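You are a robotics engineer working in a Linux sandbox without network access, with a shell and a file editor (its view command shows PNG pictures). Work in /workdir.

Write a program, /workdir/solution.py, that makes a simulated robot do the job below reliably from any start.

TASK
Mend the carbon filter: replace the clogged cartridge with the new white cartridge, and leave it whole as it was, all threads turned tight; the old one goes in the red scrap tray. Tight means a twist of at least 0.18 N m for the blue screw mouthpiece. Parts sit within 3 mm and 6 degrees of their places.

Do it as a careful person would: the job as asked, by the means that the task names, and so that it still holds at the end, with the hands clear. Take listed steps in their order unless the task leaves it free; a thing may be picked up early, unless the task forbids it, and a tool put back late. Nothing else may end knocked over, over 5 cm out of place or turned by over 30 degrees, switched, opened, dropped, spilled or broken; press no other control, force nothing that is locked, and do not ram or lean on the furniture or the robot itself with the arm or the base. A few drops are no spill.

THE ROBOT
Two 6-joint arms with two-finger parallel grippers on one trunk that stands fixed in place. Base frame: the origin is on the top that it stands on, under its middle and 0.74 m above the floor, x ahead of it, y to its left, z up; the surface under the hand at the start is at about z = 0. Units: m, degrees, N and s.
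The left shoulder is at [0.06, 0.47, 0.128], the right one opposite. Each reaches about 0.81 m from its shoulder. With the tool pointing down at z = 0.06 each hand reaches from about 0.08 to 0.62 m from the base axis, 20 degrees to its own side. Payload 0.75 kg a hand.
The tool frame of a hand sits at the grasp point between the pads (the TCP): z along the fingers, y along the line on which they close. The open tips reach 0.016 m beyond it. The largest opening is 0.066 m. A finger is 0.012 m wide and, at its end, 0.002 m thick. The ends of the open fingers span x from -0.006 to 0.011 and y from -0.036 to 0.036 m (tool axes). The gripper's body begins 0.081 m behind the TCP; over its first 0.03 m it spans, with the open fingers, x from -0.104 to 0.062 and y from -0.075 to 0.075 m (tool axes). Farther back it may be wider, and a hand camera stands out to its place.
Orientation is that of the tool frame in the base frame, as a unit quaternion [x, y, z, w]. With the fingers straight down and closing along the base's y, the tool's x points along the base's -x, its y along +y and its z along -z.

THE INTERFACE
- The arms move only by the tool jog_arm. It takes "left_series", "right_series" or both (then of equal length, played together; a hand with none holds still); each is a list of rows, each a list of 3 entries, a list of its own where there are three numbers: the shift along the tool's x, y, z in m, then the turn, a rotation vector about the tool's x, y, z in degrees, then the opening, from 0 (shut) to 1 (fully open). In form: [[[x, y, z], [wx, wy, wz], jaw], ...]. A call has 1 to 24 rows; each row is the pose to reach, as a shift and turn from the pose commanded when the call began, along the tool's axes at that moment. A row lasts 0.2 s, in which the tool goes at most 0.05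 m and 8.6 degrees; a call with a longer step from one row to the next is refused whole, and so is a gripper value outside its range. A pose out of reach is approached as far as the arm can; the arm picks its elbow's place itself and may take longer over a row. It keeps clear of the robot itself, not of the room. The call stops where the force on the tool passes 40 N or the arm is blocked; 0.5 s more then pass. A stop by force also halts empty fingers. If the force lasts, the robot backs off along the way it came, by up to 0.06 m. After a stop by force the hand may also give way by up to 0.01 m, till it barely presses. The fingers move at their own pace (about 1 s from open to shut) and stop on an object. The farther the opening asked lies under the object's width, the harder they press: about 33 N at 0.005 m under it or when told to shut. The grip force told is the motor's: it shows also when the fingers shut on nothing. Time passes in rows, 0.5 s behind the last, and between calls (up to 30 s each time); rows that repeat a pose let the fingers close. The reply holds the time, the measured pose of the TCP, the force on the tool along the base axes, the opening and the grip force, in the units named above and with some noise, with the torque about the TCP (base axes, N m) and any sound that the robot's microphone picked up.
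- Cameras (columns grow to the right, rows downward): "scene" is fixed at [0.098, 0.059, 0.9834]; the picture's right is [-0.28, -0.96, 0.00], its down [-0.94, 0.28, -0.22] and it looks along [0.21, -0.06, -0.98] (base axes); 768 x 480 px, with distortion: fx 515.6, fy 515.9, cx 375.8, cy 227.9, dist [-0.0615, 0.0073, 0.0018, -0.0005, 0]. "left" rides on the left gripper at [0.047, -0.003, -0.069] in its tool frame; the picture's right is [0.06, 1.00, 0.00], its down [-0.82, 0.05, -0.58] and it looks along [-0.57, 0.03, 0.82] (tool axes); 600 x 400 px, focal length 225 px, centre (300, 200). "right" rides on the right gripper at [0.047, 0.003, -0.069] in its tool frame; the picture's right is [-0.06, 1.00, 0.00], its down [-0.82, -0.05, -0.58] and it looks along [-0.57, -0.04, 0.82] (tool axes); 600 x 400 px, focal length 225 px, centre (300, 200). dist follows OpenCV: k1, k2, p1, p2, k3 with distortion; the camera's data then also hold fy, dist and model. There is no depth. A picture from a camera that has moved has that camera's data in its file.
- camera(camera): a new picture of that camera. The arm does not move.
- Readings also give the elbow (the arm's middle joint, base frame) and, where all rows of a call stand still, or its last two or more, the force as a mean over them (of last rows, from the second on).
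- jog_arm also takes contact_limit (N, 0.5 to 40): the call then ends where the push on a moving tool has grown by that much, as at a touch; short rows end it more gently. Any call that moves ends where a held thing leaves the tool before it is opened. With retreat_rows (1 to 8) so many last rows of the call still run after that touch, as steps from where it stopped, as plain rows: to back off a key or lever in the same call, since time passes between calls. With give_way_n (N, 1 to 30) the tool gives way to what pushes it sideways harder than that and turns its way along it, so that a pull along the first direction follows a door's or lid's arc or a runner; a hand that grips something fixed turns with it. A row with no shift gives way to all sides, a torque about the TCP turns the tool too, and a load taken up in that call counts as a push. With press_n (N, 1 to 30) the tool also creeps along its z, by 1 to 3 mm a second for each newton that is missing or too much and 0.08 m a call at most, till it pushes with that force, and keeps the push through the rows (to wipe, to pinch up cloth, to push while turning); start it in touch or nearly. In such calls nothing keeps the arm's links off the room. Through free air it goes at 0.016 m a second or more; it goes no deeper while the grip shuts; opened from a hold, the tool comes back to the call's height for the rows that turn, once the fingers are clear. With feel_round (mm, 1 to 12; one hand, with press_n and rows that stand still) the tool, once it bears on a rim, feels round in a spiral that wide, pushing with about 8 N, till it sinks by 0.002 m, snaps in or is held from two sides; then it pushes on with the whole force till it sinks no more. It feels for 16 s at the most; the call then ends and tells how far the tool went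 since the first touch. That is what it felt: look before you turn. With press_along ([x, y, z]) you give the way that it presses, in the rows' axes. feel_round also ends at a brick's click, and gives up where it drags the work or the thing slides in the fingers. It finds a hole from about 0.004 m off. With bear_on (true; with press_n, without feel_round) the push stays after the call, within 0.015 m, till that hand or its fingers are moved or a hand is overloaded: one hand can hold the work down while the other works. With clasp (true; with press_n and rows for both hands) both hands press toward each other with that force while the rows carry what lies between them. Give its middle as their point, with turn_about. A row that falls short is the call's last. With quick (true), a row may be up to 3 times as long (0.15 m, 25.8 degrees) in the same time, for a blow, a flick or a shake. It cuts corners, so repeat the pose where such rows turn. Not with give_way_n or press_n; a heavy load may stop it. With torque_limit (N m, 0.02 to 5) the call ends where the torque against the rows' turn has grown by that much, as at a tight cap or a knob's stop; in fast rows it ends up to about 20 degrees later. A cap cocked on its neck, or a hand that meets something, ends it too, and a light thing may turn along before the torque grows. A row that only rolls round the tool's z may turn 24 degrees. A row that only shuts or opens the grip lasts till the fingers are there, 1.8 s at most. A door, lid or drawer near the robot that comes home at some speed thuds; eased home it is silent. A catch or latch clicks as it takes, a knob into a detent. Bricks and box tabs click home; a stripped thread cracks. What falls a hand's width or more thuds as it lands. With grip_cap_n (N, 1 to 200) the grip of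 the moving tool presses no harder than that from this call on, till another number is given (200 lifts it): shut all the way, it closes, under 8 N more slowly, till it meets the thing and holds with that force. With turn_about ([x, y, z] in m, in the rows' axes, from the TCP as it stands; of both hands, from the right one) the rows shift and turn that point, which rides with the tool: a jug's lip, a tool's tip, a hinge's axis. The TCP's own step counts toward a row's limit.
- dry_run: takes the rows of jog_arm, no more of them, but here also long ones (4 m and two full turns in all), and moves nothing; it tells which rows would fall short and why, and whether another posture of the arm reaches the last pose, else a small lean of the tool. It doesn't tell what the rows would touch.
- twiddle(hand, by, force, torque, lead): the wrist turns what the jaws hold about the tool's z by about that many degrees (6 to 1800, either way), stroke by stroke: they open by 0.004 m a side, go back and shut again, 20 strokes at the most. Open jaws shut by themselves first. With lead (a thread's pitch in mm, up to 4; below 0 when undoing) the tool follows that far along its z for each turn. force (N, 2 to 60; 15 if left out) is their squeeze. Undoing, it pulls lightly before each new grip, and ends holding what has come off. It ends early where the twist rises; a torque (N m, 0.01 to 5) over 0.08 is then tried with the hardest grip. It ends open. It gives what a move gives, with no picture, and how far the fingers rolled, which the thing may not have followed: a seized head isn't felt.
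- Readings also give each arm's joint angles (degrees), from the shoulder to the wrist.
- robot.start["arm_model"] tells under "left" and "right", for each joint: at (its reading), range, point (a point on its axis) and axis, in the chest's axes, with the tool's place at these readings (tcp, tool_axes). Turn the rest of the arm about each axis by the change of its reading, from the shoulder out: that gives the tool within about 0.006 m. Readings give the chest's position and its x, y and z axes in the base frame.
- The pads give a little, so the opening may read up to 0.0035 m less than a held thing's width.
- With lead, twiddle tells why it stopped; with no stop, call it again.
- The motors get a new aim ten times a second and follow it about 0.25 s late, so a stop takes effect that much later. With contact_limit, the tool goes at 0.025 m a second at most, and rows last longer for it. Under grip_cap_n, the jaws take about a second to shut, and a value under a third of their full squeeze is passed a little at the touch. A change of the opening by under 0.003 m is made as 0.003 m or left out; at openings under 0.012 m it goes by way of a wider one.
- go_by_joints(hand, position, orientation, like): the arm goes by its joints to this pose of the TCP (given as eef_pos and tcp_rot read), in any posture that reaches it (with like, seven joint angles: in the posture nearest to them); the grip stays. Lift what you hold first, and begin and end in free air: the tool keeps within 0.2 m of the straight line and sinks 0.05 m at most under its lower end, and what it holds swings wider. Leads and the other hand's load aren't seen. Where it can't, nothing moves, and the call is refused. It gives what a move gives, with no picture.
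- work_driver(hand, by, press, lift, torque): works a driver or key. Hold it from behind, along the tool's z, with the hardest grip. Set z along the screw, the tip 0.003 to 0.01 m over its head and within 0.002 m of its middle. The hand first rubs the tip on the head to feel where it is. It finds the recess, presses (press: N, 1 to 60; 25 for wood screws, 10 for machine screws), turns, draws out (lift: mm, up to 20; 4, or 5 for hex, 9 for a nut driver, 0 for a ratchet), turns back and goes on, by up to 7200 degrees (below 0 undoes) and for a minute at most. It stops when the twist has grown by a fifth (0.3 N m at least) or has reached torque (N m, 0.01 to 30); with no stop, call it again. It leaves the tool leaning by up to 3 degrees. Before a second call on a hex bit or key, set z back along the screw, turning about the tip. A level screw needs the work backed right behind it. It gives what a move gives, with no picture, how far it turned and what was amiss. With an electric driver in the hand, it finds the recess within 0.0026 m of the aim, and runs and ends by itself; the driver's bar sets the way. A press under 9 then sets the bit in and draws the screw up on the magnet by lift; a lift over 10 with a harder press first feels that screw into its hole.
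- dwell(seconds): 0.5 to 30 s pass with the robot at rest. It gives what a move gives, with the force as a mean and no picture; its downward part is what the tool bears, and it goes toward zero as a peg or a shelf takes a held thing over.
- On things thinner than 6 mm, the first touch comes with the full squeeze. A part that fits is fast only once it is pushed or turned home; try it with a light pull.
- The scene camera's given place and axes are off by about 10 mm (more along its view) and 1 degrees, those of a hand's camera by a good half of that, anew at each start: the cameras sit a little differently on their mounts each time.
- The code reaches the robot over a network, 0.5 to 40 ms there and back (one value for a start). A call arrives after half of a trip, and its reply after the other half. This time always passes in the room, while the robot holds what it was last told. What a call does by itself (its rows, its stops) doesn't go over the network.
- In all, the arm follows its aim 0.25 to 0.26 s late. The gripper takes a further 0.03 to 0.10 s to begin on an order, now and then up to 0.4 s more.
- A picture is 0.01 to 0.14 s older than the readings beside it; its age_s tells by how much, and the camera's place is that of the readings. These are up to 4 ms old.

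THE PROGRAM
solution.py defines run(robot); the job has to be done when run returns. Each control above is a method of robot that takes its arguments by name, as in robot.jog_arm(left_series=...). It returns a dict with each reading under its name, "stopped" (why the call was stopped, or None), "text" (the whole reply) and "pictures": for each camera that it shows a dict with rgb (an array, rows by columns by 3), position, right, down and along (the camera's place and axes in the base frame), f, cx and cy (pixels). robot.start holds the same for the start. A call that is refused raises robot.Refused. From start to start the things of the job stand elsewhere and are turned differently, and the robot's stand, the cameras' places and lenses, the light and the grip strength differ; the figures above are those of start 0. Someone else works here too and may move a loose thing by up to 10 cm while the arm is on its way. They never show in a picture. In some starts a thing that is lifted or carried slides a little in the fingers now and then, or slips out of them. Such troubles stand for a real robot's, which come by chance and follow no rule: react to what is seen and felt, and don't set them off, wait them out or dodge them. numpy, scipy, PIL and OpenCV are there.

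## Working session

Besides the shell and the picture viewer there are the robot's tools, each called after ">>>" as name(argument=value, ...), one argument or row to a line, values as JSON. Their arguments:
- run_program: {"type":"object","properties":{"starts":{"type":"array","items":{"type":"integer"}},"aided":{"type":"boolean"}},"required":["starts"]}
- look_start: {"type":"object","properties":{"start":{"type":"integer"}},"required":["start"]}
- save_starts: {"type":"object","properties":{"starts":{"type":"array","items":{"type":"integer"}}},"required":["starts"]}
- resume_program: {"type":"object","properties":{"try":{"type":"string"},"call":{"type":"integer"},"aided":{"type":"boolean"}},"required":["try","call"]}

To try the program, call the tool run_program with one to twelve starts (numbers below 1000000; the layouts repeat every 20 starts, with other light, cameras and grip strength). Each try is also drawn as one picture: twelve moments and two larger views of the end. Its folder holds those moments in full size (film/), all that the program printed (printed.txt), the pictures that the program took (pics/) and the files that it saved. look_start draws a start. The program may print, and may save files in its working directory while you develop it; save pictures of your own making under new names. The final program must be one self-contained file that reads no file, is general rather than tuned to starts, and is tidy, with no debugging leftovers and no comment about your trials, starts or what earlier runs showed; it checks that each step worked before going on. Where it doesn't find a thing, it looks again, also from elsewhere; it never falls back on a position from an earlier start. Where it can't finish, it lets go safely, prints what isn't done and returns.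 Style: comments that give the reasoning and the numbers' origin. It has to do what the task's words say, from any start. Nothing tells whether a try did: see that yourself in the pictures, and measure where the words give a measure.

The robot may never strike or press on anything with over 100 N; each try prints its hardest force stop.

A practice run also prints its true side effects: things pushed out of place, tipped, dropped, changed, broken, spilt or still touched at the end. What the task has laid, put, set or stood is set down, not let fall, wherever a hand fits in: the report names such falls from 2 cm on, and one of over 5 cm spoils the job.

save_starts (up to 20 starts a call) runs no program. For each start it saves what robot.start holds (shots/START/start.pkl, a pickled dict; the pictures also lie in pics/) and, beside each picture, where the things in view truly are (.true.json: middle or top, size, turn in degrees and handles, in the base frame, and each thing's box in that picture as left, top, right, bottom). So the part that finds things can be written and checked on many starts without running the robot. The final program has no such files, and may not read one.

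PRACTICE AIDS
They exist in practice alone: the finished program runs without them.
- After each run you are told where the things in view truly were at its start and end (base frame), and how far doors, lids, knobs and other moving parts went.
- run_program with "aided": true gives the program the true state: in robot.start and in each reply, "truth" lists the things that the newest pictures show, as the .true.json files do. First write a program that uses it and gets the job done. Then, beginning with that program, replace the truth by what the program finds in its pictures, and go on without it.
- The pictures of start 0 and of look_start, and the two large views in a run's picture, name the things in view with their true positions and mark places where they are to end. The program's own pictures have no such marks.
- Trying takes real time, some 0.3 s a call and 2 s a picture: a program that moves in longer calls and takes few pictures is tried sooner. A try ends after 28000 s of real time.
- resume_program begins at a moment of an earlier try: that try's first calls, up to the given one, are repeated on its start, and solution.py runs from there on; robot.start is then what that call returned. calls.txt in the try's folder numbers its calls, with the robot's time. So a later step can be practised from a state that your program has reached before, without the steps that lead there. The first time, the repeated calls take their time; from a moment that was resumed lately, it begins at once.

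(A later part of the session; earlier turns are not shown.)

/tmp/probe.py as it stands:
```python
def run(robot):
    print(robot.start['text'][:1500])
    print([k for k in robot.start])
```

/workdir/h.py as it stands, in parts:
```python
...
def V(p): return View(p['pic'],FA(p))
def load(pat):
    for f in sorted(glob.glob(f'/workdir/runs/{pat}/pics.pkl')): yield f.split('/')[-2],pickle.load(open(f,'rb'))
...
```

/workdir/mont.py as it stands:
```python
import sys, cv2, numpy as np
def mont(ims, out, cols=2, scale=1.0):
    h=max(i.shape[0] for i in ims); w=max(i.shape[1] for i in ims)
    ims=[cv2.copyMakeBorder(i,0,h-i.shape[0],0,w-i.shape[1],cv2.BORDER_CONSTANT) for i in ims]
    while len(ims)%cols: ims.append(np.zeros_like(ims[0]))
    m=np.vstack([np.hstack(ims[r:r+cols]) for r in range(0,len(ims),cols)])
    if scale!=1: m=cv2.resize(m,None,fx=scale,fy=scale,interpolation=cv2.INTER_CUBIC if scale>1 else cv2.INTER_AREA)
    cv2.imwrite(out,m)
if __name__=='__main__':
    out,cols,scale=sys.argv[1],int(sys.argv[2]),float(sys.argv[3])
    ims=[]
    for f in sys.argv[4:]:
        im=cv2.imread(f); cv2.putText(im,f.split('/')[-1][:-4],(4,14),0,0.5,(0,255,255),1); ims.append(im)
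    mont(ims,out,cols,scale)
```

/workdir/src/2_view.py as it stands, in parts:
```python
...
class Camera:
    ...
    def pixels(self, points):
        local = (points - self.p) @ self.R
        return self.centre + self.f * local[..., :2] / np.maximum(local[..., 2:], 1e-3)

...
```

```bash
cd /workdir && cat src/3_arm.py src/dev.py
```

```text
# ---------------------------------------------------------------- arms

FREE_JOINTS = [0, 1, 3, 4, 5, 6]  # the third of the seven joints is locked
# How far each joint's command must lead before its friction gives (measured). Within that
# band a joint only creeps after its command.
FRICTION_BAND = np.radians([0.12, 1.05, 0.45, 0.22, 0.3, 0.2])
SHOULDER_STIFFNESS = 120  # N m per radian of lead, from the force readings
BY_MISS = np.array([1, 0, 1, 1, 1, 1])  # joints whose sag is learnt from their misses
HAND_LENGTH = 0.2  # from the wrist to the TCP, by the arm model
ARM_LENGTH = 0.606  # upper arm and forearm, which are about equally long


class Arm:
    """One arm, moved in a frame from which the errors of its joint readings are taken out."""

    def __init__(self, robot, name):
        self.robot, self.name = robot, name
        start = robot.start
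        model, chest = start['arm_model'][name], np.array(start['chest position'])
        self.q0 = np.radians(model['at'])[FREE_JOINTS]
        self.points = np.array(model['point'])[FREE_JOINTS] + chest
        self.axes = unit(np.array(model['axis'])[FREE_JOINTS])
        self.p0 = model['tcp'] + chest
        self.R0 = Rotation.from_matrix(np.transpose(model['tool_axes'])).as_matrix()
        self.shoulder = self.points[1]
        self.roll_sign = -np.sign(self.axes[5] @ self.R0[:, 2])
        picture = start['pictures'][name]
        p, R = self.camera_pose(picture)
        lens = (picture['f'], picture['cx'], picture['cy'])
        self.given_mount = Camera(self.R0.T @ (p - self.p0), self.R0.T @ R, lens)
        self.mount = self.given_mount
        self.errors = np.zeros(7)  # of the six joint readings, and of the height
        self.sag = np.zeros(6)  # lead of the command at which no joint creeps
        self.jaw, self.held = 1.0, None
        self.read(start)
        self.command = self.q

    @staticmethod
    def camera_pose(picture):
        axes = np.transpose([picture['right'], picture['down'], picture['along']])
        return np.array(picture['position']), Rotation.from_matrix(axes).as_matrix()

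    def forward(self, q):
        """Position, axes and Jacobian of the tool for joint angles q."""
        R, shift, axes, points = np.eye(3), np.zeros(3), [], []
        for axis, point, angle in zip(self.axes, self.points, q - self.q0):
            axes.append(R @ axis)
            points.append(R @ point + shift)
            R = R @ turn(axis * angle)
            shift = points[-1] - R @ point
        p = R @ self.p0 + shift
        return p, R @ self.R0, np.vstack([np.cross(axes, p - points).T, np.transpose(axes)])

    def inverse(self, p, R, q):
        for _ in range(60):
            p1, R1, J = self.forward(q)
            miss = np.r_[p - p1, turn_vector(R @ R1.T)]
            if np.abs(miss).max() < 1e-7:
                break
            step = np.linalg.solve(J.T @ J + 1e-7 * np.eye(6), J.T @ miss)
            q = q + step * min(1, 0.3 / np.abs(step).max())
        return q

    def true_pose(self, q, errors):
        p, R, _ = self.forward(q + errors[:6])
        return p + UP * errors[6], R

    def true_joints(self, p, R, q):
        return self.inverse(p - UP * self.errors[6], R, q + self.errors[:6]) - self.errors[:6]

    def place(self, q):
        self.q = q
        self.p, self.R = self.true_pose(q, self.errors)

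    def read(self, reply):
        self.reply = reply  #DEV
        reading = {key[len(self.name) + 1:]: np.array(value) for key, value in reply.items()
                   if key.startswith(self.name + '_')}
        self.opening, self.twist = float(reading['grip_width']), reading['torque'][2]
        self.place(self.inverse(reading['eef_pos'], Rotation.from_quat(reading['tcp_rot']).as_matrix(),
                                np.radians(reading['joint angles'])[FREE_JOINTS]))

    def picture(self, tag=''):
        """A new picture; its camera data give the tool's pose with one more digit."""
        reply = self.robot.camera(camera=self.name)
        picture = reply['pictures'][self.name]
        p, R = self.camera_pose(picture)
        R = R @ self.given_mount.R.T
        self.place(self.inverse(p - R @ self.given_mount.p, R, self.q))
        keep(self, reply, tag)  #DEV
        return picture

    def look(self, tag=''):
        return View(self.picture(tag), self)

    def outward(self, p):
        return unit(at(p - self.shoulder, 0))

    def axes_for(self, p, roll, lean):
        """Tool down with the camera toward the shoulder, rolled, then its tip leant outward."""
        x = self.outward(p)
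        side = np.cross(UP, x)
        return turn(-side * np.radians(lean)) @ turn(UP * np.radians(roll)) @ np.c_[-x, side, -UP]

    def reaches(self, p, lean):
        """Whether the elbow stays bent there, and off the wall behind the shoulder."""
        out = apart(p, self.shoulder) - HAND_LENGTH * np.sin(np.radians(lean))
        up = p[..., 2] + HAND_LENGTH * np.cos(np.radians(lean)) - self.shoulder[2]
        stretch = np.hypot(out, up) / ARM_LENGTH
        upper_arm = np.arctan2(up, out) + np.arccos(np.minimum(stretch, 1))
        return (stretch < 0.975) & (upper_arm < np.radians(93))

    def lean_for(self, *points):
        """The least lean, in degrees, with which the TCP reaches all the points, or None."""
        return next((lean for lean in sorted(range(-30, 46), key=abs)
                     if self.reaches(np.array(points), lean).all()), None)

    def send(self, rows, command, **limits):
        reply = self.robot.jog_arm(**{self.name + '_series': rows}, **limits)
        self.read(reply)
        self.command = self.q if reply['stopped'] else command
        force = reply.get(self.name + '_mean force')
        if force is not None and not reply['stopped']:
            # The force reading is the motors' effort, so it tells how much of the shoulder's
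            # lead really pushes and how much only makes up for sag.
            lever = self.p - HAND_LENGTH * self.R[:, 2] - self.shoulder
            effort = np.cross(lever, force) @ self.forward(self.q)[2][3:, 1]
            self.sag[1] += 0.5 * (command[1] - self.q[1] + effort / SHOULDER_STIFFNESS - self.sag[1])
        if reply['stopped']: log('STOP', self.name, reply['stopped'])  #DEV
        if self.held and self.opening < self.held.width - 0.006:
            part, self.held = self.held, None
            raise Retry(f'the {part.name} slipped out of the fingers')
        if reply['stopped'] and not limits:
            raise Retry(f'the {self.name} arm was stopped: {reply["stopped"]}')
        return reply['stopped']

    def play(self, path):
        """Commands a list of joint angles, one a row."""
        for i in range(0, len(path), 24):
            p0, R0, _ = self.forward(self.command)
            rows = [[list(R0.T @ (p - p0)), list(np.degrees(turn_vector(R0.T @ R))), self.jaw]
                    for p, R, _ in map(self.forward, path[i:i + 24])]
            self.send(rows, path[i:i + 24][-1])

    def move(self, p, roll=0, lean=None, step=0.03):
        """A straight move. Each joint that has to turn is led by its friction band."""
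        R = self.axes_for(p, roll, self.lean_for(p) if lean is None else lean)
        guess = self.q.copy()
        guess[0] += np.arcsin(np.cross(self.outward(self.p), self.outward(p)) @ self.axes[0])
        guess[5] = np.radians(roll) * self.roll_sign
        q0, change = self.q, self.true_joints(p, R, guess) - self.q
        attitudes = [self.true_pose(q0 + change * k / 8, self.errors)[1] for k in range(9)]
        swing = sum(np.linalg.norm(turn_vector(a.T @ b)) for a, b in zip(attitudes, attitudes[1:]))
        n = int(max(np.linalg.norm(p - self.p) / step, np.degrees(swing) / 6)) + 1
        q, goal, way, path = q0, q0, np.zeros(6), []
        for share in np.arange(1, n + 1) / n:
            attitude = self.true_pose(q0 + change * share, self.errors)[1]
            q = self.true_joints(self.p + (p - self.p) * share, attitude, q)
            # A joint is left alone till it is a tenth of a degree behind: it would only jump.
            due = np.abs(q - goal) > np.radians([0.08, 0.12, 0.12, 0.12, 0.12, 0.2])
            way, goal = np.where(due, np.sign(q - goal), way), np.where(due, q, goal)
            if not path and n > 1:
                path.append(q0 + self.sag + way * FRICTION_BAND)
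            path.append(goal + self.sag + way * FRICTION_BAND)
        self.play(path + path[-1:])
        self.sag += 0.4 * BY_MISS * (np.abs(change) > np.radians(2)) * (step > 0.01) * (goal - self.q)
        self.play([self.q + self.sag] * 3)
        MOVES.append((self.name, step, change, goal - self.q, p - self.p, self.sag.copy()))  #DEV

    def go(self, p, roll=0, lean=None, within=0.004):
        for _ in range(3):
            self.move(p, roll, lean)
            if np.linalg.norm(p - self.p) < within:
                break

    def settle(self, p, roll, lean, within=0.0005):
        """Fine positioning. Sliding joints stop a millimetre off, so the rest is crept."""
        R = self.axes_for(p, roll, lean)
        if np.linalg.norm(p - self.p) > 0.004 or np.linalg.norm(turn_vector(R @ self.R.T)) > 0.02:
            self.go(p, roll, lean)
        weights = np.array([1, 1, 0.5, 0.03, 0.03, 0.01])
        e0 = p - self.p  #DEV
        for i in range(20):
            if apart(p, self.p) < within and abs(p[2] - self.p[2]) < 2 * within:
                break
            J = self.forward(self.q + self.errors[:6])[2] * weights[:, None] * FRICTION_BAND
            miss = np.r_[p - self.p, turn_vector(R @ self.R.T)] * weights
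            need = np.linalg.solve(J.T @ J + 2e-8 * np.eye(6), J.T @ miss)
            push = 0.75 * np.clip(5 * need, -1, 1) * FRICTION_BAND
            before = self.q
            self.play([self.q + self.sag + push] * 10)
            # A joint that won't come has more sag than was thought.
            stuck = (np.abs(need) > 0.3) & ((self.q - before) * np.sign(need) < 0.05 * FRICTION_BAND)
            self.sag += 0.2 * BY_MISS * stuck * push
            CREEP.append((self.name, self.reply['time'], push, self.sag.copy(), before, self.q))  #DEV
        self.play([self.q + self.sag] * 3)
        log('settle', i, (e0 * 1000).round(1), ((p - self.p) * 1000).round(1), np.degrees(np.linalg.norm(turn_vector(R @ self.R.T))).round(2))  #DEV

    def roll(self, degrees, step=23, **limits):
        """Turns the wrist alone, counter-clockwise from above. Says if a limit ended it."""
        n = int(abs(degrees) / step) + 1
        rows = [[[0, 0, 0], [0, 0, -degrees * k / n], self.jaw] for k in range(1, n + 1)]
        command = self.command + np.eye(6)[5] * np.radians(degrees) * self.roll_sign
        return self.send(rows + rows[-1:], command, **limits)

    def grip(self, opening):
        self.jaw = min(1.0, opening / FULL_OPENING)
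        self.play([self.command])


import pickle
LOGF=open('log.txt','w'); PICS=[]; CREEP=[]; MOVES=[]; TRUTH={}
def log(*a):
    with np.printoptions(suppress=True,precision=4,linewidth=200): print(*a,file=LOGF,flush=True)
def keep(arm,reply,tag):
    T={t['name']:t for t in reply.get('truth',[])}; TRUTH.update(T)
    PICS.append(dict(tag=tag,arm=arm.name,pic=reply['pictures'][arm.name],tcp=arm.p,tR=arm.R,q=arm.q,errors=arm.errors.copy(),mount=(arm.mount.p,arm.mount.R,arm.mount.lens),truth=T,all=dict(TRUTH),width=arm.opening,held=arm.held.name if arm.held else None,time=arm.reply['time']))
def dump(**kw): pickle.dump(PICS,open('pics.pkl','wb')); pickle.dump(dict(creep=CREEP,moves=MOVES,**kw),open('misc.pkl','wb'))
```

```bash
cd /workdir && cat src/aided2.py; cat h.py; cat show.py
```

```text
class Part:
    def __init__(s,name,height,width,grasp,seat,open_): s.name,s.height,s.width,s.grasp,s.seat,s.open=name,height,width,grasp,seat,open_
def seek2(v,img,c,r,reach,cap,scales):
    uv,nn,ok=outline(v,c,r); m=v.pixels(c); uv,nn=uv[ok],nn[ok]
    if ok.sum()<20: return c,0
    G=np.mgrid[-reach:reach+1,-reach:reach+1].reshape(2,-1).T[:,None]; best=(-9,)
    for k in scales:
        P=m+(uv-m)*k+G
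        sc=np.clip((sample(img,P+1.5*nn)-sample(img,P-1.5*nn))/cap,-0.3,1).mean(1); i=sc.argmax()
        if sc[i]>best[0]: best=(sc[i],m+G[i,0],k)
    sc,m,k=best
    return v.on_plane(m,v.p+(c-v.p)/k,v.R[:,2]),sc
def fit2(v,img,c,r,least,n,reaches):
    for reach in reaches:
        uv,nn,ok=outline(v,c,r,UP,n); E,g=find_edges(img,uv,nn,reach); E=E[ok&(g>least)]
        if len(E)<8: return E[:0]
        c=least_squares(lambda x:soft(v.off_circle(E,x,r)*2),c,x_scale=0.001).x
    return E[np.abs(v.off_circle(E,c,r))<1]
def calibrate(arms,c0):
    O=[]; z=np.zeros(28); base={}
    sig=np.r_[[.02,.02],np.tile(np.r_[np.radians([1.5,1.5,1.5,2.5,2.5,2.5]),.002,[.0003]*3,np.radians([.15]*3)],2)]
    def model(z,A):
        x=(z*sig)[2+13*arms.index(A):][:13]; m=base[A]
        return x[:7],Camera(m.p+x[7:10],turn(x[10:])@m.R,m.lens)
    def res(z):
        r=[z]; cc=c0+np.r_[(z*sig)[:2],0]
        for A,q,E,E2 in O:
            e,m=model(z,A); p,R=A.true_pose(q,e); v=Camera(p+R@m.p,R@m.R,m.lens)
            r+=[.5*soft(v.off_circle(E,at(cc,.0255),.0546)/.6),.4*soft(v.off_circle(E2,at(cc,.139),.0045)/.6)]
        return np.concatenate(r)
    cc=c0
    for A in arms:
        base[A],good=fit_mount(A.robot.start['pictures'][A.name],A.given_mount); A.mount=base[A]; log('mount',good)
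        u=A.outward(c0); w=np.cross(UP,u); back=max(0,apart(c0,A.shoulder)-.54); first=True
        for rad,tan,h,roll,tilt in [(-.03,0,.2,0,0),(-.05,0,.23,0,0),(-.03,.04,.18,0,0),(-.07,0,.19,0,20),(-.09,0,.15,0,0),(-.03,-.04,.18,0,0),(-.005,0,.172,-70,0),(-.005,0,.172,70,0),(0,0,.165,0,0)]:
            A.move(at(cc+(rad-back)*u+tan*w,h),roll,tilt); v=A.look('cal'); far=45 if first else 12; first=False
            f1,sc=seek2(v,v.feature['green'],at(cc,.0255),.0546,far,.04,(.94,.97,1,1.03,1.06)); E=fit2(v,v.feature['green'],f1,.0546,.02,72,(5,3,2))
            B=v.feature['bore']
            t1,sc2=seek2(v,B+np.minimum(cv2.GaussianBlur(v.feature['blue'],(0,0),3),.15)*5,at(cc,.139),.0045,far,.5,(.9,1,1.1)); E2=fit2(v,B,t1,.0045,.15,36,(3,2))
            if len(E2)<30 or sc2<.7: E2=E2[:0]
            if len(E)<25: E=E[:0]
            O.append((A,A.q,E,E2)); z=least_squares(res,z,max_nfev=5).x; cc=c0+np.r_[(z*sig)[:2],0]
            for X in base: X.errors,X.mount=model(z,X); X.place(X.q)
        log('cal',A.name,np.degrees(A.errors[:6]).round(2),(z*sig)[2+13*arms.index(A):][6:10]*1000,(cc-c0)*1000,[(len(o[2]),len(o[3])) for o in O if o[0] is A],res(z)[28:].std())
        if A is arms[0]: home(A)
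    return cc
def home(A): A.move(np.array([.38,.33*np.sign(A.shoulder[1]),.25]))
def run(robot):
  try:
    TRUTH.update({t['name']:t for t in robot.start['truth']})
    EXTRA=[4,8,16][int(robot.start['left_eef_pos'][0]*1e4)%3]
    L,Rr=Arm(robot,'left'),Arm(robot,'right')
    true=lambda n:np.array(TRUTH[n].get('centre'))
    c0=at(true('glass filter dome'),0)
    A,B=(L,Rr) if c0[1]>0 else (Rr,L)
    for X in (L,Rr): X.look('start')
    home(A)
    M=Part('blue screw mouthpiece',.036,.030,.0195,.1105,.046); D=Part('glass filter dome',.076,.0565,.058,.027,.066)
    S=Part('brass filter screen',.015,.0164,.0195,.071,.032); O=Part('clogged cartridge',.04,.0415,.03,.031,.06); W=Part('white cartridge',.04,.0415,.03,.031,.06)
    last={}
    def watch(where):
        for n,t in TRUTH.items():
            if 'centre' in t:
                k=(t['centre'],t['yaw'],t['tilt'])
                if n in last and (np.abs(np.subtract(k[0],last[n][0])).max()>.0025 or abs(k[2]-last[n][2])>2): log('   ',where,n,k)
                elif n in last: continue
                last[n]=k
    def look(X,tag): v=X.look(tag); watch(tag); return v
    c=calibrate([B,A],c0); off=c-c0
    def rel(X,P): t=TRUTH[P.name]; return ((np.array(t['centre'])+off-X.p)*1000).round(0),t['tilt']
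    def pick(X,P,lean,rod):
        X.grip(.066)
        for i in range(4):
            p=at(true(P.name)+off if not rod else c,P.seat if rod else .011)
            if i==0: X.move(at(X.p,max(.17,X.p[2]))); X.move(at(p,.17))
            X.go(at(p,max(p[2]+P.height,.116 if rod else 0)+.035),0,lean); look(X,P.name+' hover')
            if rod or apart(true(P.name)+off,p)<.003: break
            print('MOVED',P.name,(true(P.name)+off-p)[:2].round(3),TRUTH[P.name]['tilt'])
        X.grip(P.open); X.settle(at(p,X.p[2]),0,lean,.001); X.move(p+UP*P.grasp,0,lean,.008); X.settle(p+UP*P.grasp,0,lean); look(X,P.name+' around')
        if apart(true(P.name)+off,p)>.006: print('MOVED LATE',P.name,(true(P.name)+off-p)[:2].round(3)); raise Retry('moved')
        X.grip(0); X.held=P; look(X,P.name+' held'); P.hold=X.p[2]-p[2]; P.rel=rel(X,P); P.t0=X.reply['time']; P.p0=X.p; log('held',P.name,X.opening,((X.p-p)*1000).round(1))
        X.move(at(p,(.133 if rod else .045)+P.hold),0,lean,.006); X.go(at(p,(.133 if rod else .045)+P.hold),0,lean) if X.p[2]<(.13 if rod else .04)+P.hold else 0; slid(X,P,'up')
    def slid(X,P,tag):
        look(X,P.name+' '+tag); r=rel(X,P)
        if np.abs(r[0]-P.rel[0]).max()>3.5 or r[1]>4: print('SLID',P.name,tag,r[0]-P.rel[0],r[1],X.opening)
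    def put(X,P,p,lean):
        X.move(at(p,X.p[2]),0,lean); slid(X,P,'over'); X.go(p+UP*(P.hold+.012),0,lean); slid(X,P,'low'); X.move(p+UP*(P.hold-.002),0,lean,.003)
        X.held=None; X.grip(P.open); look(X,P.name+' set'); X.move(p+UP*(P.height+.035),0,lean,.01); X.grip(.066); look(X,P.name+' parked')
    def onto(X,P,lean):
        X.go(at(c+unit(at(X.p-c,0))*.13,.135+P.hold),0,lean); X.move(at(c,.135+P.hold),0,lean); X.settle(at(c,.122+P.hold),0,lean); slid(X,P,'aim')
        for i in range(4):
            X.move(at(c,P.seat+P.hold-.002),0,lean,.003); look(X,P.name+' in'); log('in',P.name,((X.p-at(c,P.seat+P.hold))*1000).round(1))
            if X.p[2]<P.seat+P.hold+(.0045 if P is M else .003): break
            print('HIGH',P.name,((X.p-at(c,P.seat+P.hold))*1000).round(1)); X.move(at(c,.125+P.hold),0,lean,.006); X.settle(at(c,.120+P.hold),0,lean)
        X.held=None; X.grip(P.open); look(X,P.name+' on'); X.move(at(c,.17),0,None,.01); X.grip(.066); look(X,P.name+' done')
    def carry(X,P,p):
        for i in range(3):
            rod=apart(true(P.name),true('steel filter foot')-[.011,0,0])<.012
            src=at(c,.135+P.grasp) if rod else at(true(P.name),.09)
            l=X.lean_for(src,at(c,.135+P.grasp) if p is None else at(p,.08))
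            if l is None: print('UNREACHABLE',P.name); raise Trouble()
            try:
                pick(X,P,l,rod)
                onto(X,P,l) if p is None else put(X,P,p,l)
                return
            except Retry as e:
                print('RETRY',e,'rod' if rod else '','to rod' if p is None else '','dt %.1f'%(X.reply['time']-P.t0),'travel',((X.p-P.p0)*1000).round(0))
                X.held=None; q=X.p; look(X,'lost'); X.grip(.066); X.move(at(X.p,.22)); look(X,'lost'); TRUTH.update({t['name']:t for t in robot.camera(camera='scene')['truth']})
                t=TRUTH[P.name]; print('  lies',t['centre'],t['tilt'],'from hand',((true(P.name)-q)*1000).round(0))
                if t['tilt']>10:
                    for h,d in((.2,0),(.14,0),(.1,0),(.16,.05)):
                        g=at(true(P.name)-d*X.outward(true(P.name)),h if apart(true(P.name),c)>.1 else max(h,.16))
                        if X.lean_for(g) is not None: X.move(g); look(X,P.name+' toppled')
                    raise Trouble()
    s=np.sign(A.shoulder[1]); mid=at(c+[.108,-.01*s,0],.011) if c[0]<.28 else np.array([max(.2,c[0]-.115),0,.011])
    if A is L:
        home(A); carry(B,W,mid); B.move(at(B.p,.17)); home(B)
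    A.grip(.046); A.go(at(c,.165),-120,0); A.settle(at(c,.1235),-120,0); look(A,'screw')
    for i in range(11):
        A.grip(.02); A.roll(240); A.grip(.041); A.roll(-240)
    look(A,'screw')
    spots={M:[.06,.115*s,.011],D:[-.02,.125*s,.011],S:[-.085,.1*s,.011]}
    if A is Rr:
        cand=[np.array([x,y,.011]) for x in np.arange(-.12,.09,.01) for y in np.arange(-.33,-.05,.01) if np.hypot(x,y)>.12 and c[0]+x-.06>.29*(.47+c[1]+y)]
        taken=[true(W.name)-c0]
        for P in (D,M,S):
            spots[P]=min((k for k in cand if min(apart(k,t) for t in taken)>.09),key=lambda k:np.hypot(k[0],k[1])); taken.append(spots[P])
    for P in (M,D,S): carry(A,P,c+spots[P])
    if A is L: carry(A,O,at(true('red scrap tray')+off,.015))
    else:
        carry(A,O,mid); A.move(at(A.p,.17)); home(A); carry(B,O,at(true('red scrap tray')+off,.015)); B.move(at(B.p,.17)); home(B)
    for P in (W,S,D,M): carry(A,P,None)
    print('done')
  except Trouble as e:
    print('TROUBLE',e)
  finally:
    dump()
import pickle,glob,numpy as np,cv2,sys
from mont import mont
np.set_printoptions(suppress=True,precision=2,linewidth=200)
for f in ['1_base','1_kit','2_view']: exec(open(f'/workdir/src/{f}.py').read())
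class FA:
    def __init__(s,p): s.mount=Camera(*p['mount']); s.q=p['q']; s.opening=p['width']; s.errors=None; s.P=(p['tcp'],p['tR'])
    def true_pose(s,q,e): return s.P
def V(p): return View(p['pic'],FA(p))
def load(pat):
    for f in sorted(glob.glob(f'/workdir/runs/{pat}/pics.pkl')): yield f.split('/')[-2],pickle.load(open(f,'rb'))
def draw(v,part,s,half=None,size=300,txt=''):
    m=v.pixels(s.base+s.axis*part.height/2); d=np.linalg.norm(s.base+s.axis*part.height/2-v.p)
    h=int((half or max(.03,.6*max(part.width,part.height)))/d*260); k=size/(2*h)
    im=cv2.resize(cv2.getRectSubPix(np.clip(v.rgb*1.3,0,255).astype(np.uint8)[...,::-1].copy(),(2*h,2*h),tuple(map(float,m))),(size,size),interpolation=cv2.INTER_CUBIC)
    T=lambda e:tuple(((e-m)*k+size/2-.5).round().astype(int))
    for ring,E in zip(part.rings,s.edges):
        uv,nn,ok=v.outline(ring,s.base,s.axis,72)
        for e in uv[ok]: cv2.circle(im,T(e),0,(0,255,255),-1)
        for e in E: cv2.circle(im,T(e),1,(0,0,255),-1)
    cv2.putText(im,txt+' %.2f'%s.quality,(3,12),0,.42,(255,255,255)); return im
def grid(c,r,step,z=(0,)):
    g=np.arange(-r,r+1e-9,step); return np.array([[x,y,h] for x in g for y in g for h in z])+c
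PARTS={p.name:p for p in (MOUTHPIECE,DOME,SCREEN,CLOGGED,WHITE)}
import sys,pickle,glob,cv2,numpy as np
from mont import mont
# show.py run cols scale crop(x0,y0,x1,y1|-) idx...
run=sorted(glob.glob(f'runs/*{sys.argv[1]}*'))[-1]
P=pickle.load(open(run+'/pics.pkl','rb'))
cols,scale=int(sys.argv[2]),float(sys.argv[3]); crop=[0,0,600,400] if sys.argv[4]=='-' else list(map(int,sys.argv[4].split(',')))
sel=[]
for a in sys.argv[5:]:
    if ':' in a: lo,hi=a.split(':'); sel+=list(range(len(P)))[int(lo or 0):int(hi) if hi else None]
    elif a.lstrip('-').isdigit(): sel.append(int(a)%len(P))
    else: sel+=[i for i,p in enumerate(P) if p['tag']==a]
ims=[]
for i in sel:
    im=P[i]['pic']['rgb'][crop[1]:crop[3],crop[0]:crop[2],::-1]
    im=cv2.resize(im,None,fx=scale,fy=scale,interpolation=cv2.INTER_CUBIC if scale>1 else cv2.INTER_AREA)
    for E in P[i].get('marks',[]):
        for e in E: cv2.circle(im,tuple(((np.array(e)-crop[:2]+.5)*scale-.5).round().astype(int)),1,(0,0,255),-1)
    cv2.putText(im,f"{i} {P[i]['tag']} {P[i]['arm'][0]}",(4,14),0,0.5,(0,255,255),1); ims.append(im)
mont(ims,'v/m.png',cols)
```

```bash
cd /workdir && cat src/probe.py; cat t11.py; ls runs | tail -50; ls shots/0; cat shots/0/pics/*scene.true.json | head -80
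```

```text
def run(robot):
    L,R=Arm(robot,'left'),Arm(robot,'right'); rec=[]; rng=np.random.default_rng(0)
    for X in (L,R): X.move(np.array([.38,.33*np.sign(X.shoulder[1]),.25]))
    def note(X,tag):
        r=X.reply; qn=X.q.copy(); X.picture(); PICS.pop()
        rec.append(dict(tag=tag,arm=X.name,t=r['time'],q=X.q.copy(),qn=qn,qr=np.radians(r[X.name+'_joint angles'])[FREE_JOINTS],cmd=X.command.copy(),sag=X.sag.copy(),p=X.p.copy(),R=X.R.copy(),F=r.get(X.name+'_mean force'),T=r[X.name+'_torque'],J=X.forward(X.q)[2]))
    for X in (L,R):
        s=np.sign(X.shoulder[1])
        for p,lean in (([.3,.07*s,.18],0),([.3,.0*s,.17],12)):
            p=np.array(p)
            for k in range(4):
                X.go(p+[*rng.uniform(-.03,.0,2)*[1,-s],.015],0,lean); X.settle(p,0,lean); note(X,'settled')
                c=X.command.copy(); X.play([c+np.eye(6)[1]*np.radians(.75+1.15*i/5) for i in (0,1,2,3,4,5,5)]); note(X,'sunk')
            X.play([X.q+X.sag]*3); note(X,'hold')
            for k in range(12): X.read(robot.dwell(seconds=5)); note(X,'hold')
        X.move(np.array([.38,.33*s,.25]))
    pickle.dump(rec,open('rec.pkl','wb'))
from h import *
import collections
R=collections.defaultdict(list); ims=[]
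for run,P in list(load('019_start2[3468]'))+list(load('019_start3*'))+list(load('016_start[368]'))+list(load('015*')):
    ref=None
    for i,p in enumerate(P):
        n,_,tag=p['tag'].rpartition(' ')
        if n in PARTS and tag in('held','up','over','low','aim','in'):
            part=PARTS[n]; v=V(p); tp,tR=v.tool
            if tag=='held': a0=tR.T@UP
            a=tR@a0; g=np.array([tR[:,0]*x+a*z for x in np.arange(-.006,.0061,.001) for z in np.arange(-.006,.0061,.001)])
            s=v.fit(part,v.search(part,tp-a*part.grasp+g,a),a,height=.01,tilt=3)
            hole=s.base+s.axis*(.076 if part is DOME else 0); loc=tR.T@(hole-tp)*1000; til=np.degrees(tR.T@(s.axis-a))[:2]
            if tag=='held': ref=(loc,til)
            R[n,tag].append(np.r_[s.quality,loc-ref[0],til-ref[1],loc[1],til])
            if tag in('aim','in'):
                f=v.fit(FOOT,v.search(FOOT,grid(at(tp,.011),.008,.001)))
                R[n,tag+' foot'].append(np.r_[f.quality,len(f.edges[0]),tR.T@at(hole-f.base,0)*1000,(s.base[2]-part.seat)*1000])
                if tag=='aim' and run in('019_start28','019_start30'): ims+=[draw(v,part,s,txt=tag,size=360),draw(v,FOOT,f,txt=tag,size=360)]
for k,r in sorted(R.items()):
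    r=np.array(r); print(k[0][:9],k[1].ljust(8),len(r),'qmin %.2f'%r[:,0].min(),'med',np.median(r,0),'sd',1.48*np.median(np.abs(r-np.median(r,0)),0)[1:])
mont(ims,'v/m.png',4)
005_start1
005_start14
005_start4
006_start0
007_start0
007_start1
007_start14
007_start3
007_start4
008_start0
009_start0
010_start0
011_start0
012_start0
012_start4
013_start4
013_start6
014_start4
014_start6
015_start0
015_start11
015_start4
016_start1
016_start2
016_start3
016_start5
016_start6
016_start7
016_start8
016_start9
017_start1
018_start1
019_start20
019_start21
019_start22
019_start23
019_start24
019_start25
019_start26
019_start27
019_start28
019_start29
019_start30
019_start31
020_start21
020_start28
021_start21
021_start28
022_start21
022_start28
pics
start.pkl
{"time_s": 0.0, "things": [{"name": "white cartridge", "centre": [0.273, -0.193, 0.031], "size": [0.042, 0.042, 0.04], "yaw": 171.0, "tilt": 0, "foot_top_z": [0.011, 0.051], "box": [454, 200, 480, 226]}, {"name": "glass filter dome", "centre": [0.355, 0.052, 0.065], "size": [0.058, 0.056, 0.076], "yaw": -90.0, "tilt": 0, "foot_top_z": [0.027, 0.103], "box": [313, 184, 347, 223]}, {"name": "blue screw mouthpiece", "centre": [0.355, 0.052, 0.121], "size": [0.032, 0.03, 0.036], "yaw": -90.0, "tilt": 0, "foot_top_z": [0.103, 0.139], "box": [318, 186, 338, 207]}, {"name": "scrap", "top": [0.315, 0.287, 0.015], "size": [0.114, 0.089], "yaw": -90.0}, {"name": "steel filter foot", "centre": [0.366, 0.052, 0.064], "size": [0.11, 0.13, 0.105], "yaw": -90.0, "tilt": 0, "foot_top_z": [0.011, 0.116], "box": [303, 173, 361, 239]}, {"name": "red scrap tray", "centre": [0.315, 0.287, 0.02], "size": [0.12, 0.095, 0.018], "yaw": -90.0, "tilt": 0, "foot_top_z": [0.011, 0.029], "box": [182, 231, 254, 296]}, {"name": "green work board", "centre":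 [0.465, 0.052, 0.006], "size": [0.72, 0.52, 0.011], "yaw": -90.0, "tilt": 0, "foot_top_z": [0.0, 0.011], "box": [118, 9, 531, 340]}, {"name": "filter leaflet", "centre": [0.622, 0.052, 0.144], "size": [0.42, 0.193, 0.265], "yaw": -90.0, "tilt": 0, "foot_top_z": [0.011, 0.276], "box": [135, -33, 403, 155]}]}
```

View /workdir/start0/pics/000_scene.png

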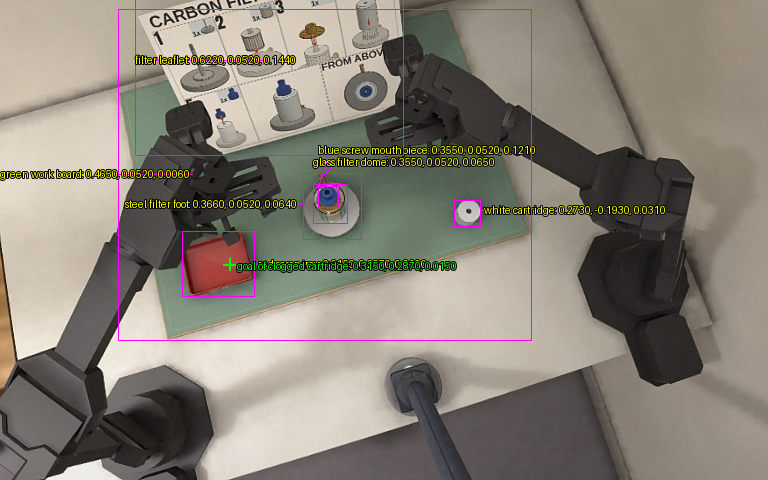

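```bash
cd /workdir && cat mont.py && python3 -c "
import pickle,cv2,numpy as np
from mont import mont
ims=[]
for s in (0,1,4,9,13,14):
    S=pickle.load(open(f'shots/{s}/start.pkl','rb'))
    for c in ('left','scene','right'):
        im=cv2.resize(S['pictures'][c]['rgb'][...,::-1],(480,300),interpolation=cv2.INTER_AREA); ims.append(im)
mont(ims,'v/m.png',3)
print(S.keys()); print({k:v for k,v in S['pictures']['scene'].items() if k!='rgb'})
for s in range(20):
    S=pickle.load(open(f'shots/{s}/start.pkl','rb'))
    import json
    T={t['name']:t for t in json.load(open(f'shots/{s}/pics/000_scene.true.json'))['things']}
    print(s,S['left_eef_pos'],S['right_eef_pos'],T['glass filter dome']['centre'][:2],T['white cartridge']['centre'][:2],T['red scrap tray']['centre'][:2],T['red scrap tray']['yaw'],T['steel filter foot']['yaw'], S['pictures']['scene']['position'])
"
```

```text
import sys, cv2, numpy as np
def mont(ims, out, cols=2, scale=1.0):
    h=max(i.shape[0] for i in ims); w=max(i.shape[1] for i in ims)
    ims=[cv2.copyMakeBorder(i,0,h-i.shape[0],0,w-i.shape[1],cv2.BORDER_CONSTANT) for i in ims]
    while len(ims)%cols: ims.append(np.zeros_like(ims[0]))
    m=np.vstack([np.hstack(ims[r:r+cols]) for r in range(0,len(ims),cols)])
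    if scale!=1: m=cv2.resize(m,None,fx=scale,fy=scale,interpolation=cv2.INTER_CUBIC if scale>1 else cv2.INTER_AREA)
    cv2.imwrite(out,m)
if __name__=='__main__':
    out,cols,scale=sys.argv[1],int(sys.argv[2]),float(sys.argv[3])
    ims=[]
    for f in sys.argv[4:]:
        im=cv2.imread(f); cv2.putText(im,f.split('/')[-1][:-4],(4,14),0,0.5,(0,255,255),1); ims.append(im)
    mont(ims,out,cols,scale)
dict_keys(['stopped', 'text', 'time', 'left_eef_pos', 'left_tcp_rot', 'left_wrist_force', 'left_torque', 'left_grip_width', 'left_grasp_force', 'left_joint angles', 'left_elbow', 'right_eef_pos', 'right_tcp_rot', 'right_wrist_force', 'right_torque', 'right_grip_width', 'right_grasp_force', 'right_joint angles', 'right_elbow', 'chest position', 'chest axes', 'pictures', 'arm_model'])
{'position': array([ 0.0485, -0.1447,  0.9554]), 'right': array([ 0.4188, -0.9081,  0.    ]), 'down': array([-0.8793, -0.4055, -0.2498]), 'along': array([ 0.2269,  0.1046, -0.9683]), 'f': 493.6, 'cx': 375.8, 'cy': 227.9, 'fy': 493.9, 'dist': array([-0.0615,  0.0073,  0.0018, -0.0005,  0.    ]), 'model': 'radial', 'age_s': 0.143}
0 [0.3069, 0.1775, 0.3036] [0.3419, -0.0935, 0.2653] [0.355, 0.052] [0.273, -0.193] [0.315, 0.287] -90.0 -90.0 [0.098  0.059  0.9834]
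1 [0.3373, 0.1097, 0.2662] [0.3095, -0.1727, 0.3027] [0.255, 0.002] [0.228, -0.262] [0.215, 0.237] -90.0 -90.0 [-0.1059  0.4845  0.7472]
2 [0.3279, 0.1341, 0.2665] [0.3252, -0.1403, 0.2669] [0.255, 0.002] [0.253, -0.219] [0.215, 0.237] -90.0 -90.0 [-0.1786  0.5676  0.5976]
3 [0.2954, 0.1962, 0.268] [0.288, -0.0351, 0.2659] [0.305, 0.052] [0.344, -0.114] [0.265, 0.287] -90.0 -90.0 [0.0803 0.0112 0.956 ]
4 [0.2839, 0.0608, 0.266] [0.2915, -0.2021, 0.3099] [0.305, -0.048] [0.25, -0.306] [0.265, 0.187] -90.0 -90.0 [-0.2062  0.9046  1.3384]
5 [0.337, 0.2485, 0.2678] [0.2835, -0.0616, 0.2867] [0.305, 0.052] [0.269, -0.242] [0.265, 0.287] -90.0 -90.0 [0.0675 0.2076 0.9681]
6 [0.3351, 0.1169, 0.2666] [0.3099, -0.1711, 0.2678] [0.305, -0.048] [0.242, -0.232] [0.265, 0.187] -90.0 -90.0 [-0.0314  0.1502  0.92  ]
7 [0.3182, 0.1563, 0.2671] [0.3238, -0.1431, 0.2675] [0.255, 0.002] [0.221, -0.285] [0.215, 0.237] -90.0 -90.0 [-0.1306 -0.1915  1.288 ]
8 [0.2865, 0.0468, 0.2656] [0.297, -0.193, 0.3063] [0.305, -0.048] [0.193, -0.253] [0.265, 0.187] -90.0 -90.0 [0.0862 0.0033 0.9884]
9 [0.323, 0.1467, 0.2673] [0.3376, -0.1064, 0.2662] [0.255, 0.002] [0.142, -0.22] [0.215, 0.237] -90.0 -90.0 [-0.1428 -0.3409  0.8505]
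10 [0.2996, 0.189, 0.2678] [0.2746, -0.0934, 0.3049] [0.355, 0.052] [0.37, -0.15] [0.315, 0.287] -90.0 -90.0 [0.0055 0.0601 0.9131]
11 [0.2722, 0.1007, 0.291] [0.336, -0.1122, 0.2666] [0.355, 0.002] [0.412, -0.191] [0.315, 0.237] -90.0 -90.0 [-0.1852  1.0268  0.4149]
12 [0.3168, 0.1592, 0.2674] [0.3405, -0.0987, 0.2662] [0.255, 0.002] [0.143, -0.208] [0.215, 0.237] -90.0 -90.0 [-0.3303  0.5901  0.4887]
13 [0.3163, 0.1598, 0.2674] [0.2781, -0.0803, 0.3011] [0.255, 0.002] [0.127, -0.202] [0.215, 0.237] -90.0 -90.0 [-0.2769  0.5279  0.668 ]
14 [0.2881, 0.0374, 0.2662] [0.2934, -0.1982, 0.2682] [0.355, -0.098] [0.267, -0.275] [0.315, 0.137] -90.0 -90.0 [ 0.0485 -0.1447  0.9554]
15 [0.2846, 0.059, 0.2661] [0.2964, -0.1934, 0.2678] [0.305, -0.048] [0.279, -0.201] [0.265, 0.187] -90.0 -90.0 [-0.023   0.0644  0.9335]
16 [0.2967, 0.1935, 0.2886] [0.3414, -0.0947, 0.2657] [0.305, 0.052] [0.185, -0.125] [0.265, 0.287] -90.0 -90.0 [-0.1936  0.6222  1.1453]
17 [0.2713, 0.1041, 0.3029] [0.3267, -0.1368, 0.2666] [0.305, 0.002] [0.321, -0.284] [0.265, 0.237] -90.0 -90.0 [0.0727 0.1458 0.9634]
18 [0.3199, 0.153, 0.2671] [0.3207, -0.1506, 0.2671] [0.305, 0.002] [0.245, -0.18] [0.265, 0.237] -90.0 -90.0 [ 0.0688 -0.0655  0.9564]
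19 [0.3208, 0.2688, 0.2916] [0.2828, -0.0637, 0.2663] [0.305, 0.052] [0.374, -0.102] [0.265, 0.287] -90.0 -90.0 [-0.1402  0.1652  1.2631]
```

View /workdir/v/m.png

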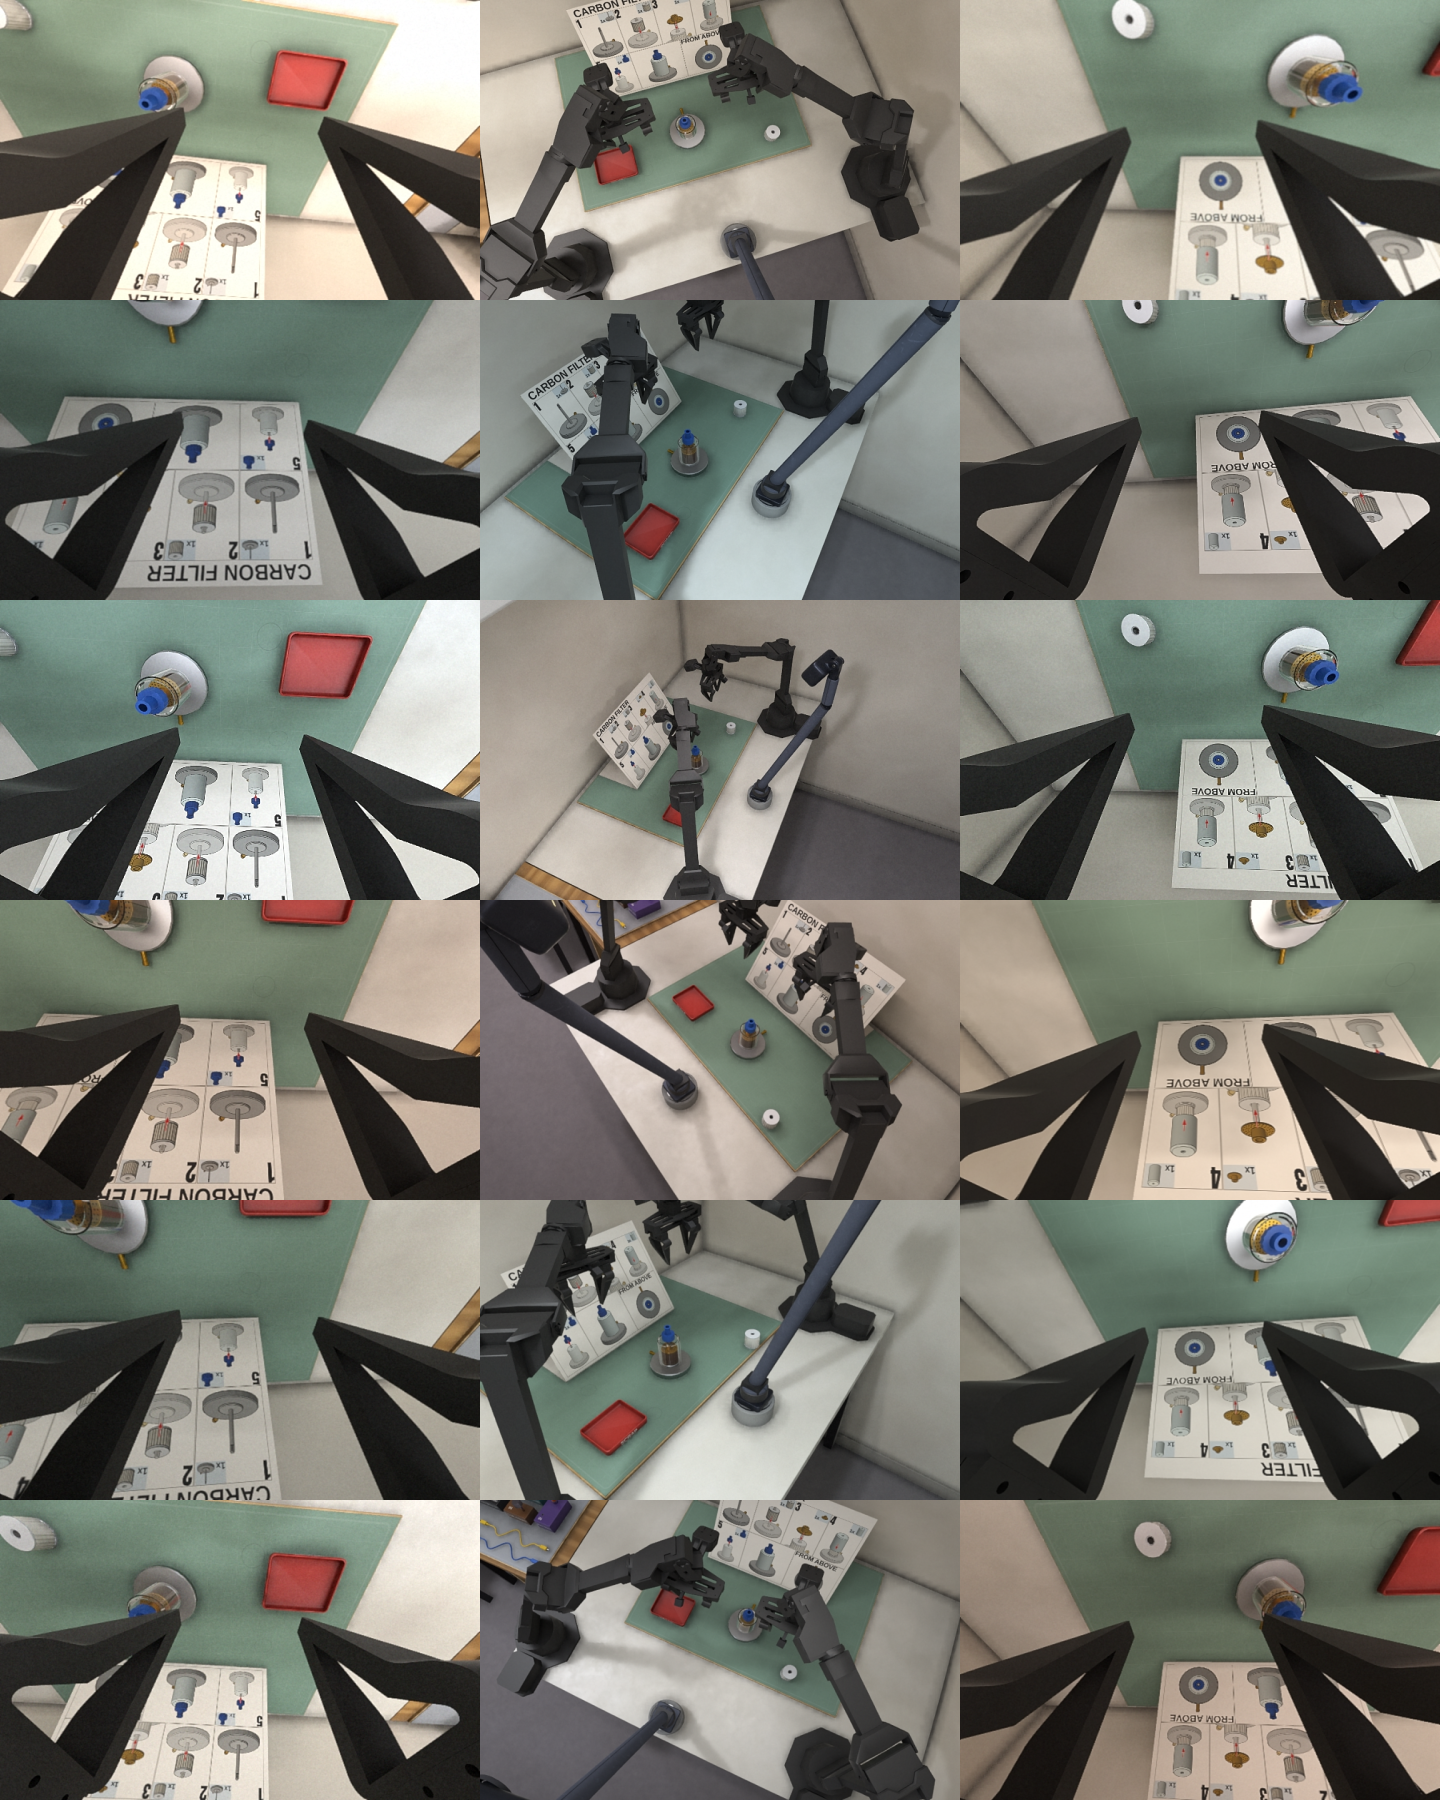

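```bash
cd /workdir && python3 -c "
from h import *
ims=[]
for run,P in load('019_start2[68]'):
    for p in P:
        if p['tag'] in ('glass filter dome hover','glass filter dome parked','glass filter dome done'):
            v=V(p); t=p['all']['glass filter dome']; m=v.pixels(np.array(t['centre']))
            ims.append(cv2.resize(cv2.getRectSubPix(p['pic']['rgb'][...,::-1].copy(),(180,180),tuple(map(float,m))),(360,360),interpolation=cv2.INTER_CUBIC)); print(p['tag'],t['yaw'])
mont(ims,'v/m.png',4)
R=pickle.load(open('runs/022_start21/rec.pkl','rb'))
for r in R[:22]: print(r['tag'],r['t'],np.degrees(r['cmd']-r['q']),np.degrees(r['sag']),(r['p']*1000).round(1),r['F'])
"
```

```text
glass filter dome hover -88.0
glass filter dome parked -103.0
glass filter dome hover -103.0
glass filter dome hover -114.0
glass filter dome done -98.0
glass filter dome hover -90.0
glass filter dome parked -105.0
glass filter dome hover -105.0
glass filter dome done -91.0
settled 71.5 [-0.06 -0.24 -0.15  0.11 -0.11  0.23] [-0.07 -0.24  0.02  0.   -0.17  0.25] [295.8  68.7 179.6] [-2.53, 3.74, -2.91]
sunk 73.5 [-0.12  0.66 -0.14  0.18  0.12  0.2 ] [-0.07 -0.24  0.02  0.   -0.17  0.25] [296.4  67.2 171.5] None
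settled 94.7 [-0.13  0.1  -0.42  0.19 -0.09 -0.11] [-0.11 -0.05 -0.39  0.   -0.    0.25] [299.9  70.3 180.5] [-3.99, 6.87, -3.47]
sunk 96.6 [-0.15  0.69 -0.3   0.24 -0.12 -0.13] [-0.11 -0.05 -0.39  0.   -0.    0.25] [300.7  69.1 170.4] None
settled 152.9 [-0.07 -0.18 -0.25  0.25 -0.28  0.26] [-0.05 -0.27 -0.05  0.1  -0.34  0.25] [299.6  71.  180. ] [-2.69, 4.51, -2.85]
sunk 154.9 [-0.09  0.83 -0.24  0.29  0.11 -0.04] [-0.05 -0.27 -0.05  0.1  -0.34  0.25] [300.6  69.2 172.8] None
settled 183.1 [-0.1  -0.07 -0.13  0.23  0.11  0.26] [-0.07 -0.2   0.15  0.1  -0.34  0.25] [300.5  69.4 179.2] [3.2, -5.53, 3.46]
sunk 185.1 [-0.07  0.73 -0.16  0.29  0.05 -0.07] [-0.07 -0.2   0.15  0.1  -0.34  0.25] [301.2  69.2 170. ] None
hold 186.3 [-0.04 -0.2   0.12  0.18 -0.29  0.27] [-0.07 -0.24  0.15  0.1  -0.34  0.25] [301.7  69.4 169.8] [2.04, -2.84, 2.03]
hold 191.8 [-0.04 -0.19  0.07  0.21 -0.26  0.26] [-0.07 -0.24  0.15  0.1  -0.34  0.25] [301.7  69.6 169.6] [1.32, -2.15, 1.36]
hold 197.4 [-0.03 -0.19  0.04  0.22 -0.24  0.27] [-0.07 -0.24  0.15  0.1  -0.34  0.25] [301.8  69.7 169.5] [0.81, -1.3, 0.63]
hold 203.0 [-0.03 -0.18 -0.    0.24 -0.2   0.27] [-0.07 -0.24  0.15  0.1  -0.34  0.25] [301.8  69.7 169.3] [0.41, -0.92, 0.51]
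hold 208.6 [-0.04 -0.18 -0.01  0.25 -0.19  0.27] [-0.07 -0.24  0.15  0.1  -0.34  0.25] [301.8  69.7 169.3] [0.38, -0.52, 0.31]
hold 214.1 [-0.02 -0.17 -0.03  0.26 -0.17  0.28] [-0.07 -0.24  0.15  0.1  -0.34  0.25] [301.9  69.8 169.3] [0.14, -0.4, 0.09]
hold 219.7 [-0.02 -0.16 -0.01  0.27 -0.18  0.28] [-0.07 -0.24  0.15  0.1  -0.34  0.25] [302.   69.8 169.4] [0.15, -0.27, -0.02]
hold 225.3 [-0.03 -0.16 -0.02  0.28 -0.18  0.28] [-0.07 -0.24  0.15  0.1  -0.34  0.25] [302.   69.8 169.5] [0.06, -0.24, 0.0]
hold 230.9 [-0.03 -0.16 -0.02  0.28 -0.17  0.28] [-0.07 -0.24  0.15  0.1  -0.34  0.25] [302.   69.8 169.5] [0.09, -0.15, -0.01]
hold 236.4 [-0.03 -0.15 -0.02  0.29 -0.16  0.28] [-0.07 -0.24  0.15  0.1  -0.34  0.25] [302.   69.8 169.5] [0.01, -0.11, -0.05]
hold 242.0 [-0.03 -0.15 -0.03  0.29 -0.16  0.28] [-0.07 -0.24  0.15  0.1  -0.34  0.25] [302.   69.7 169.5] [0.05, -0.17, 0.0]
hold 247.6 [-0.03 -0.15 -0.03  0.3  -0.16  0.28] [-0.07 -0.24  0.15  0.1  -0.34  0.25] [302.   69.7 169.5] [0.09, -0.08, 0.04]
hold 253.2 [-0.03 -0.15 -0.01  0.3  -0.17  0.28] [-0.07 -0.24  0.15  0.1  -0.34  0.25] [302.   69.7 169.6] [0.09, -0.05, -0.08]
settled 263.8 [-0.04 -0.15 -0.12  0.23 -0.2   0.19] [-0.   -0.22  0.06  0.1  -0.21  0.25] [299.7   0.3 169.8] [-0.51, 0.43, -0.31]
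```

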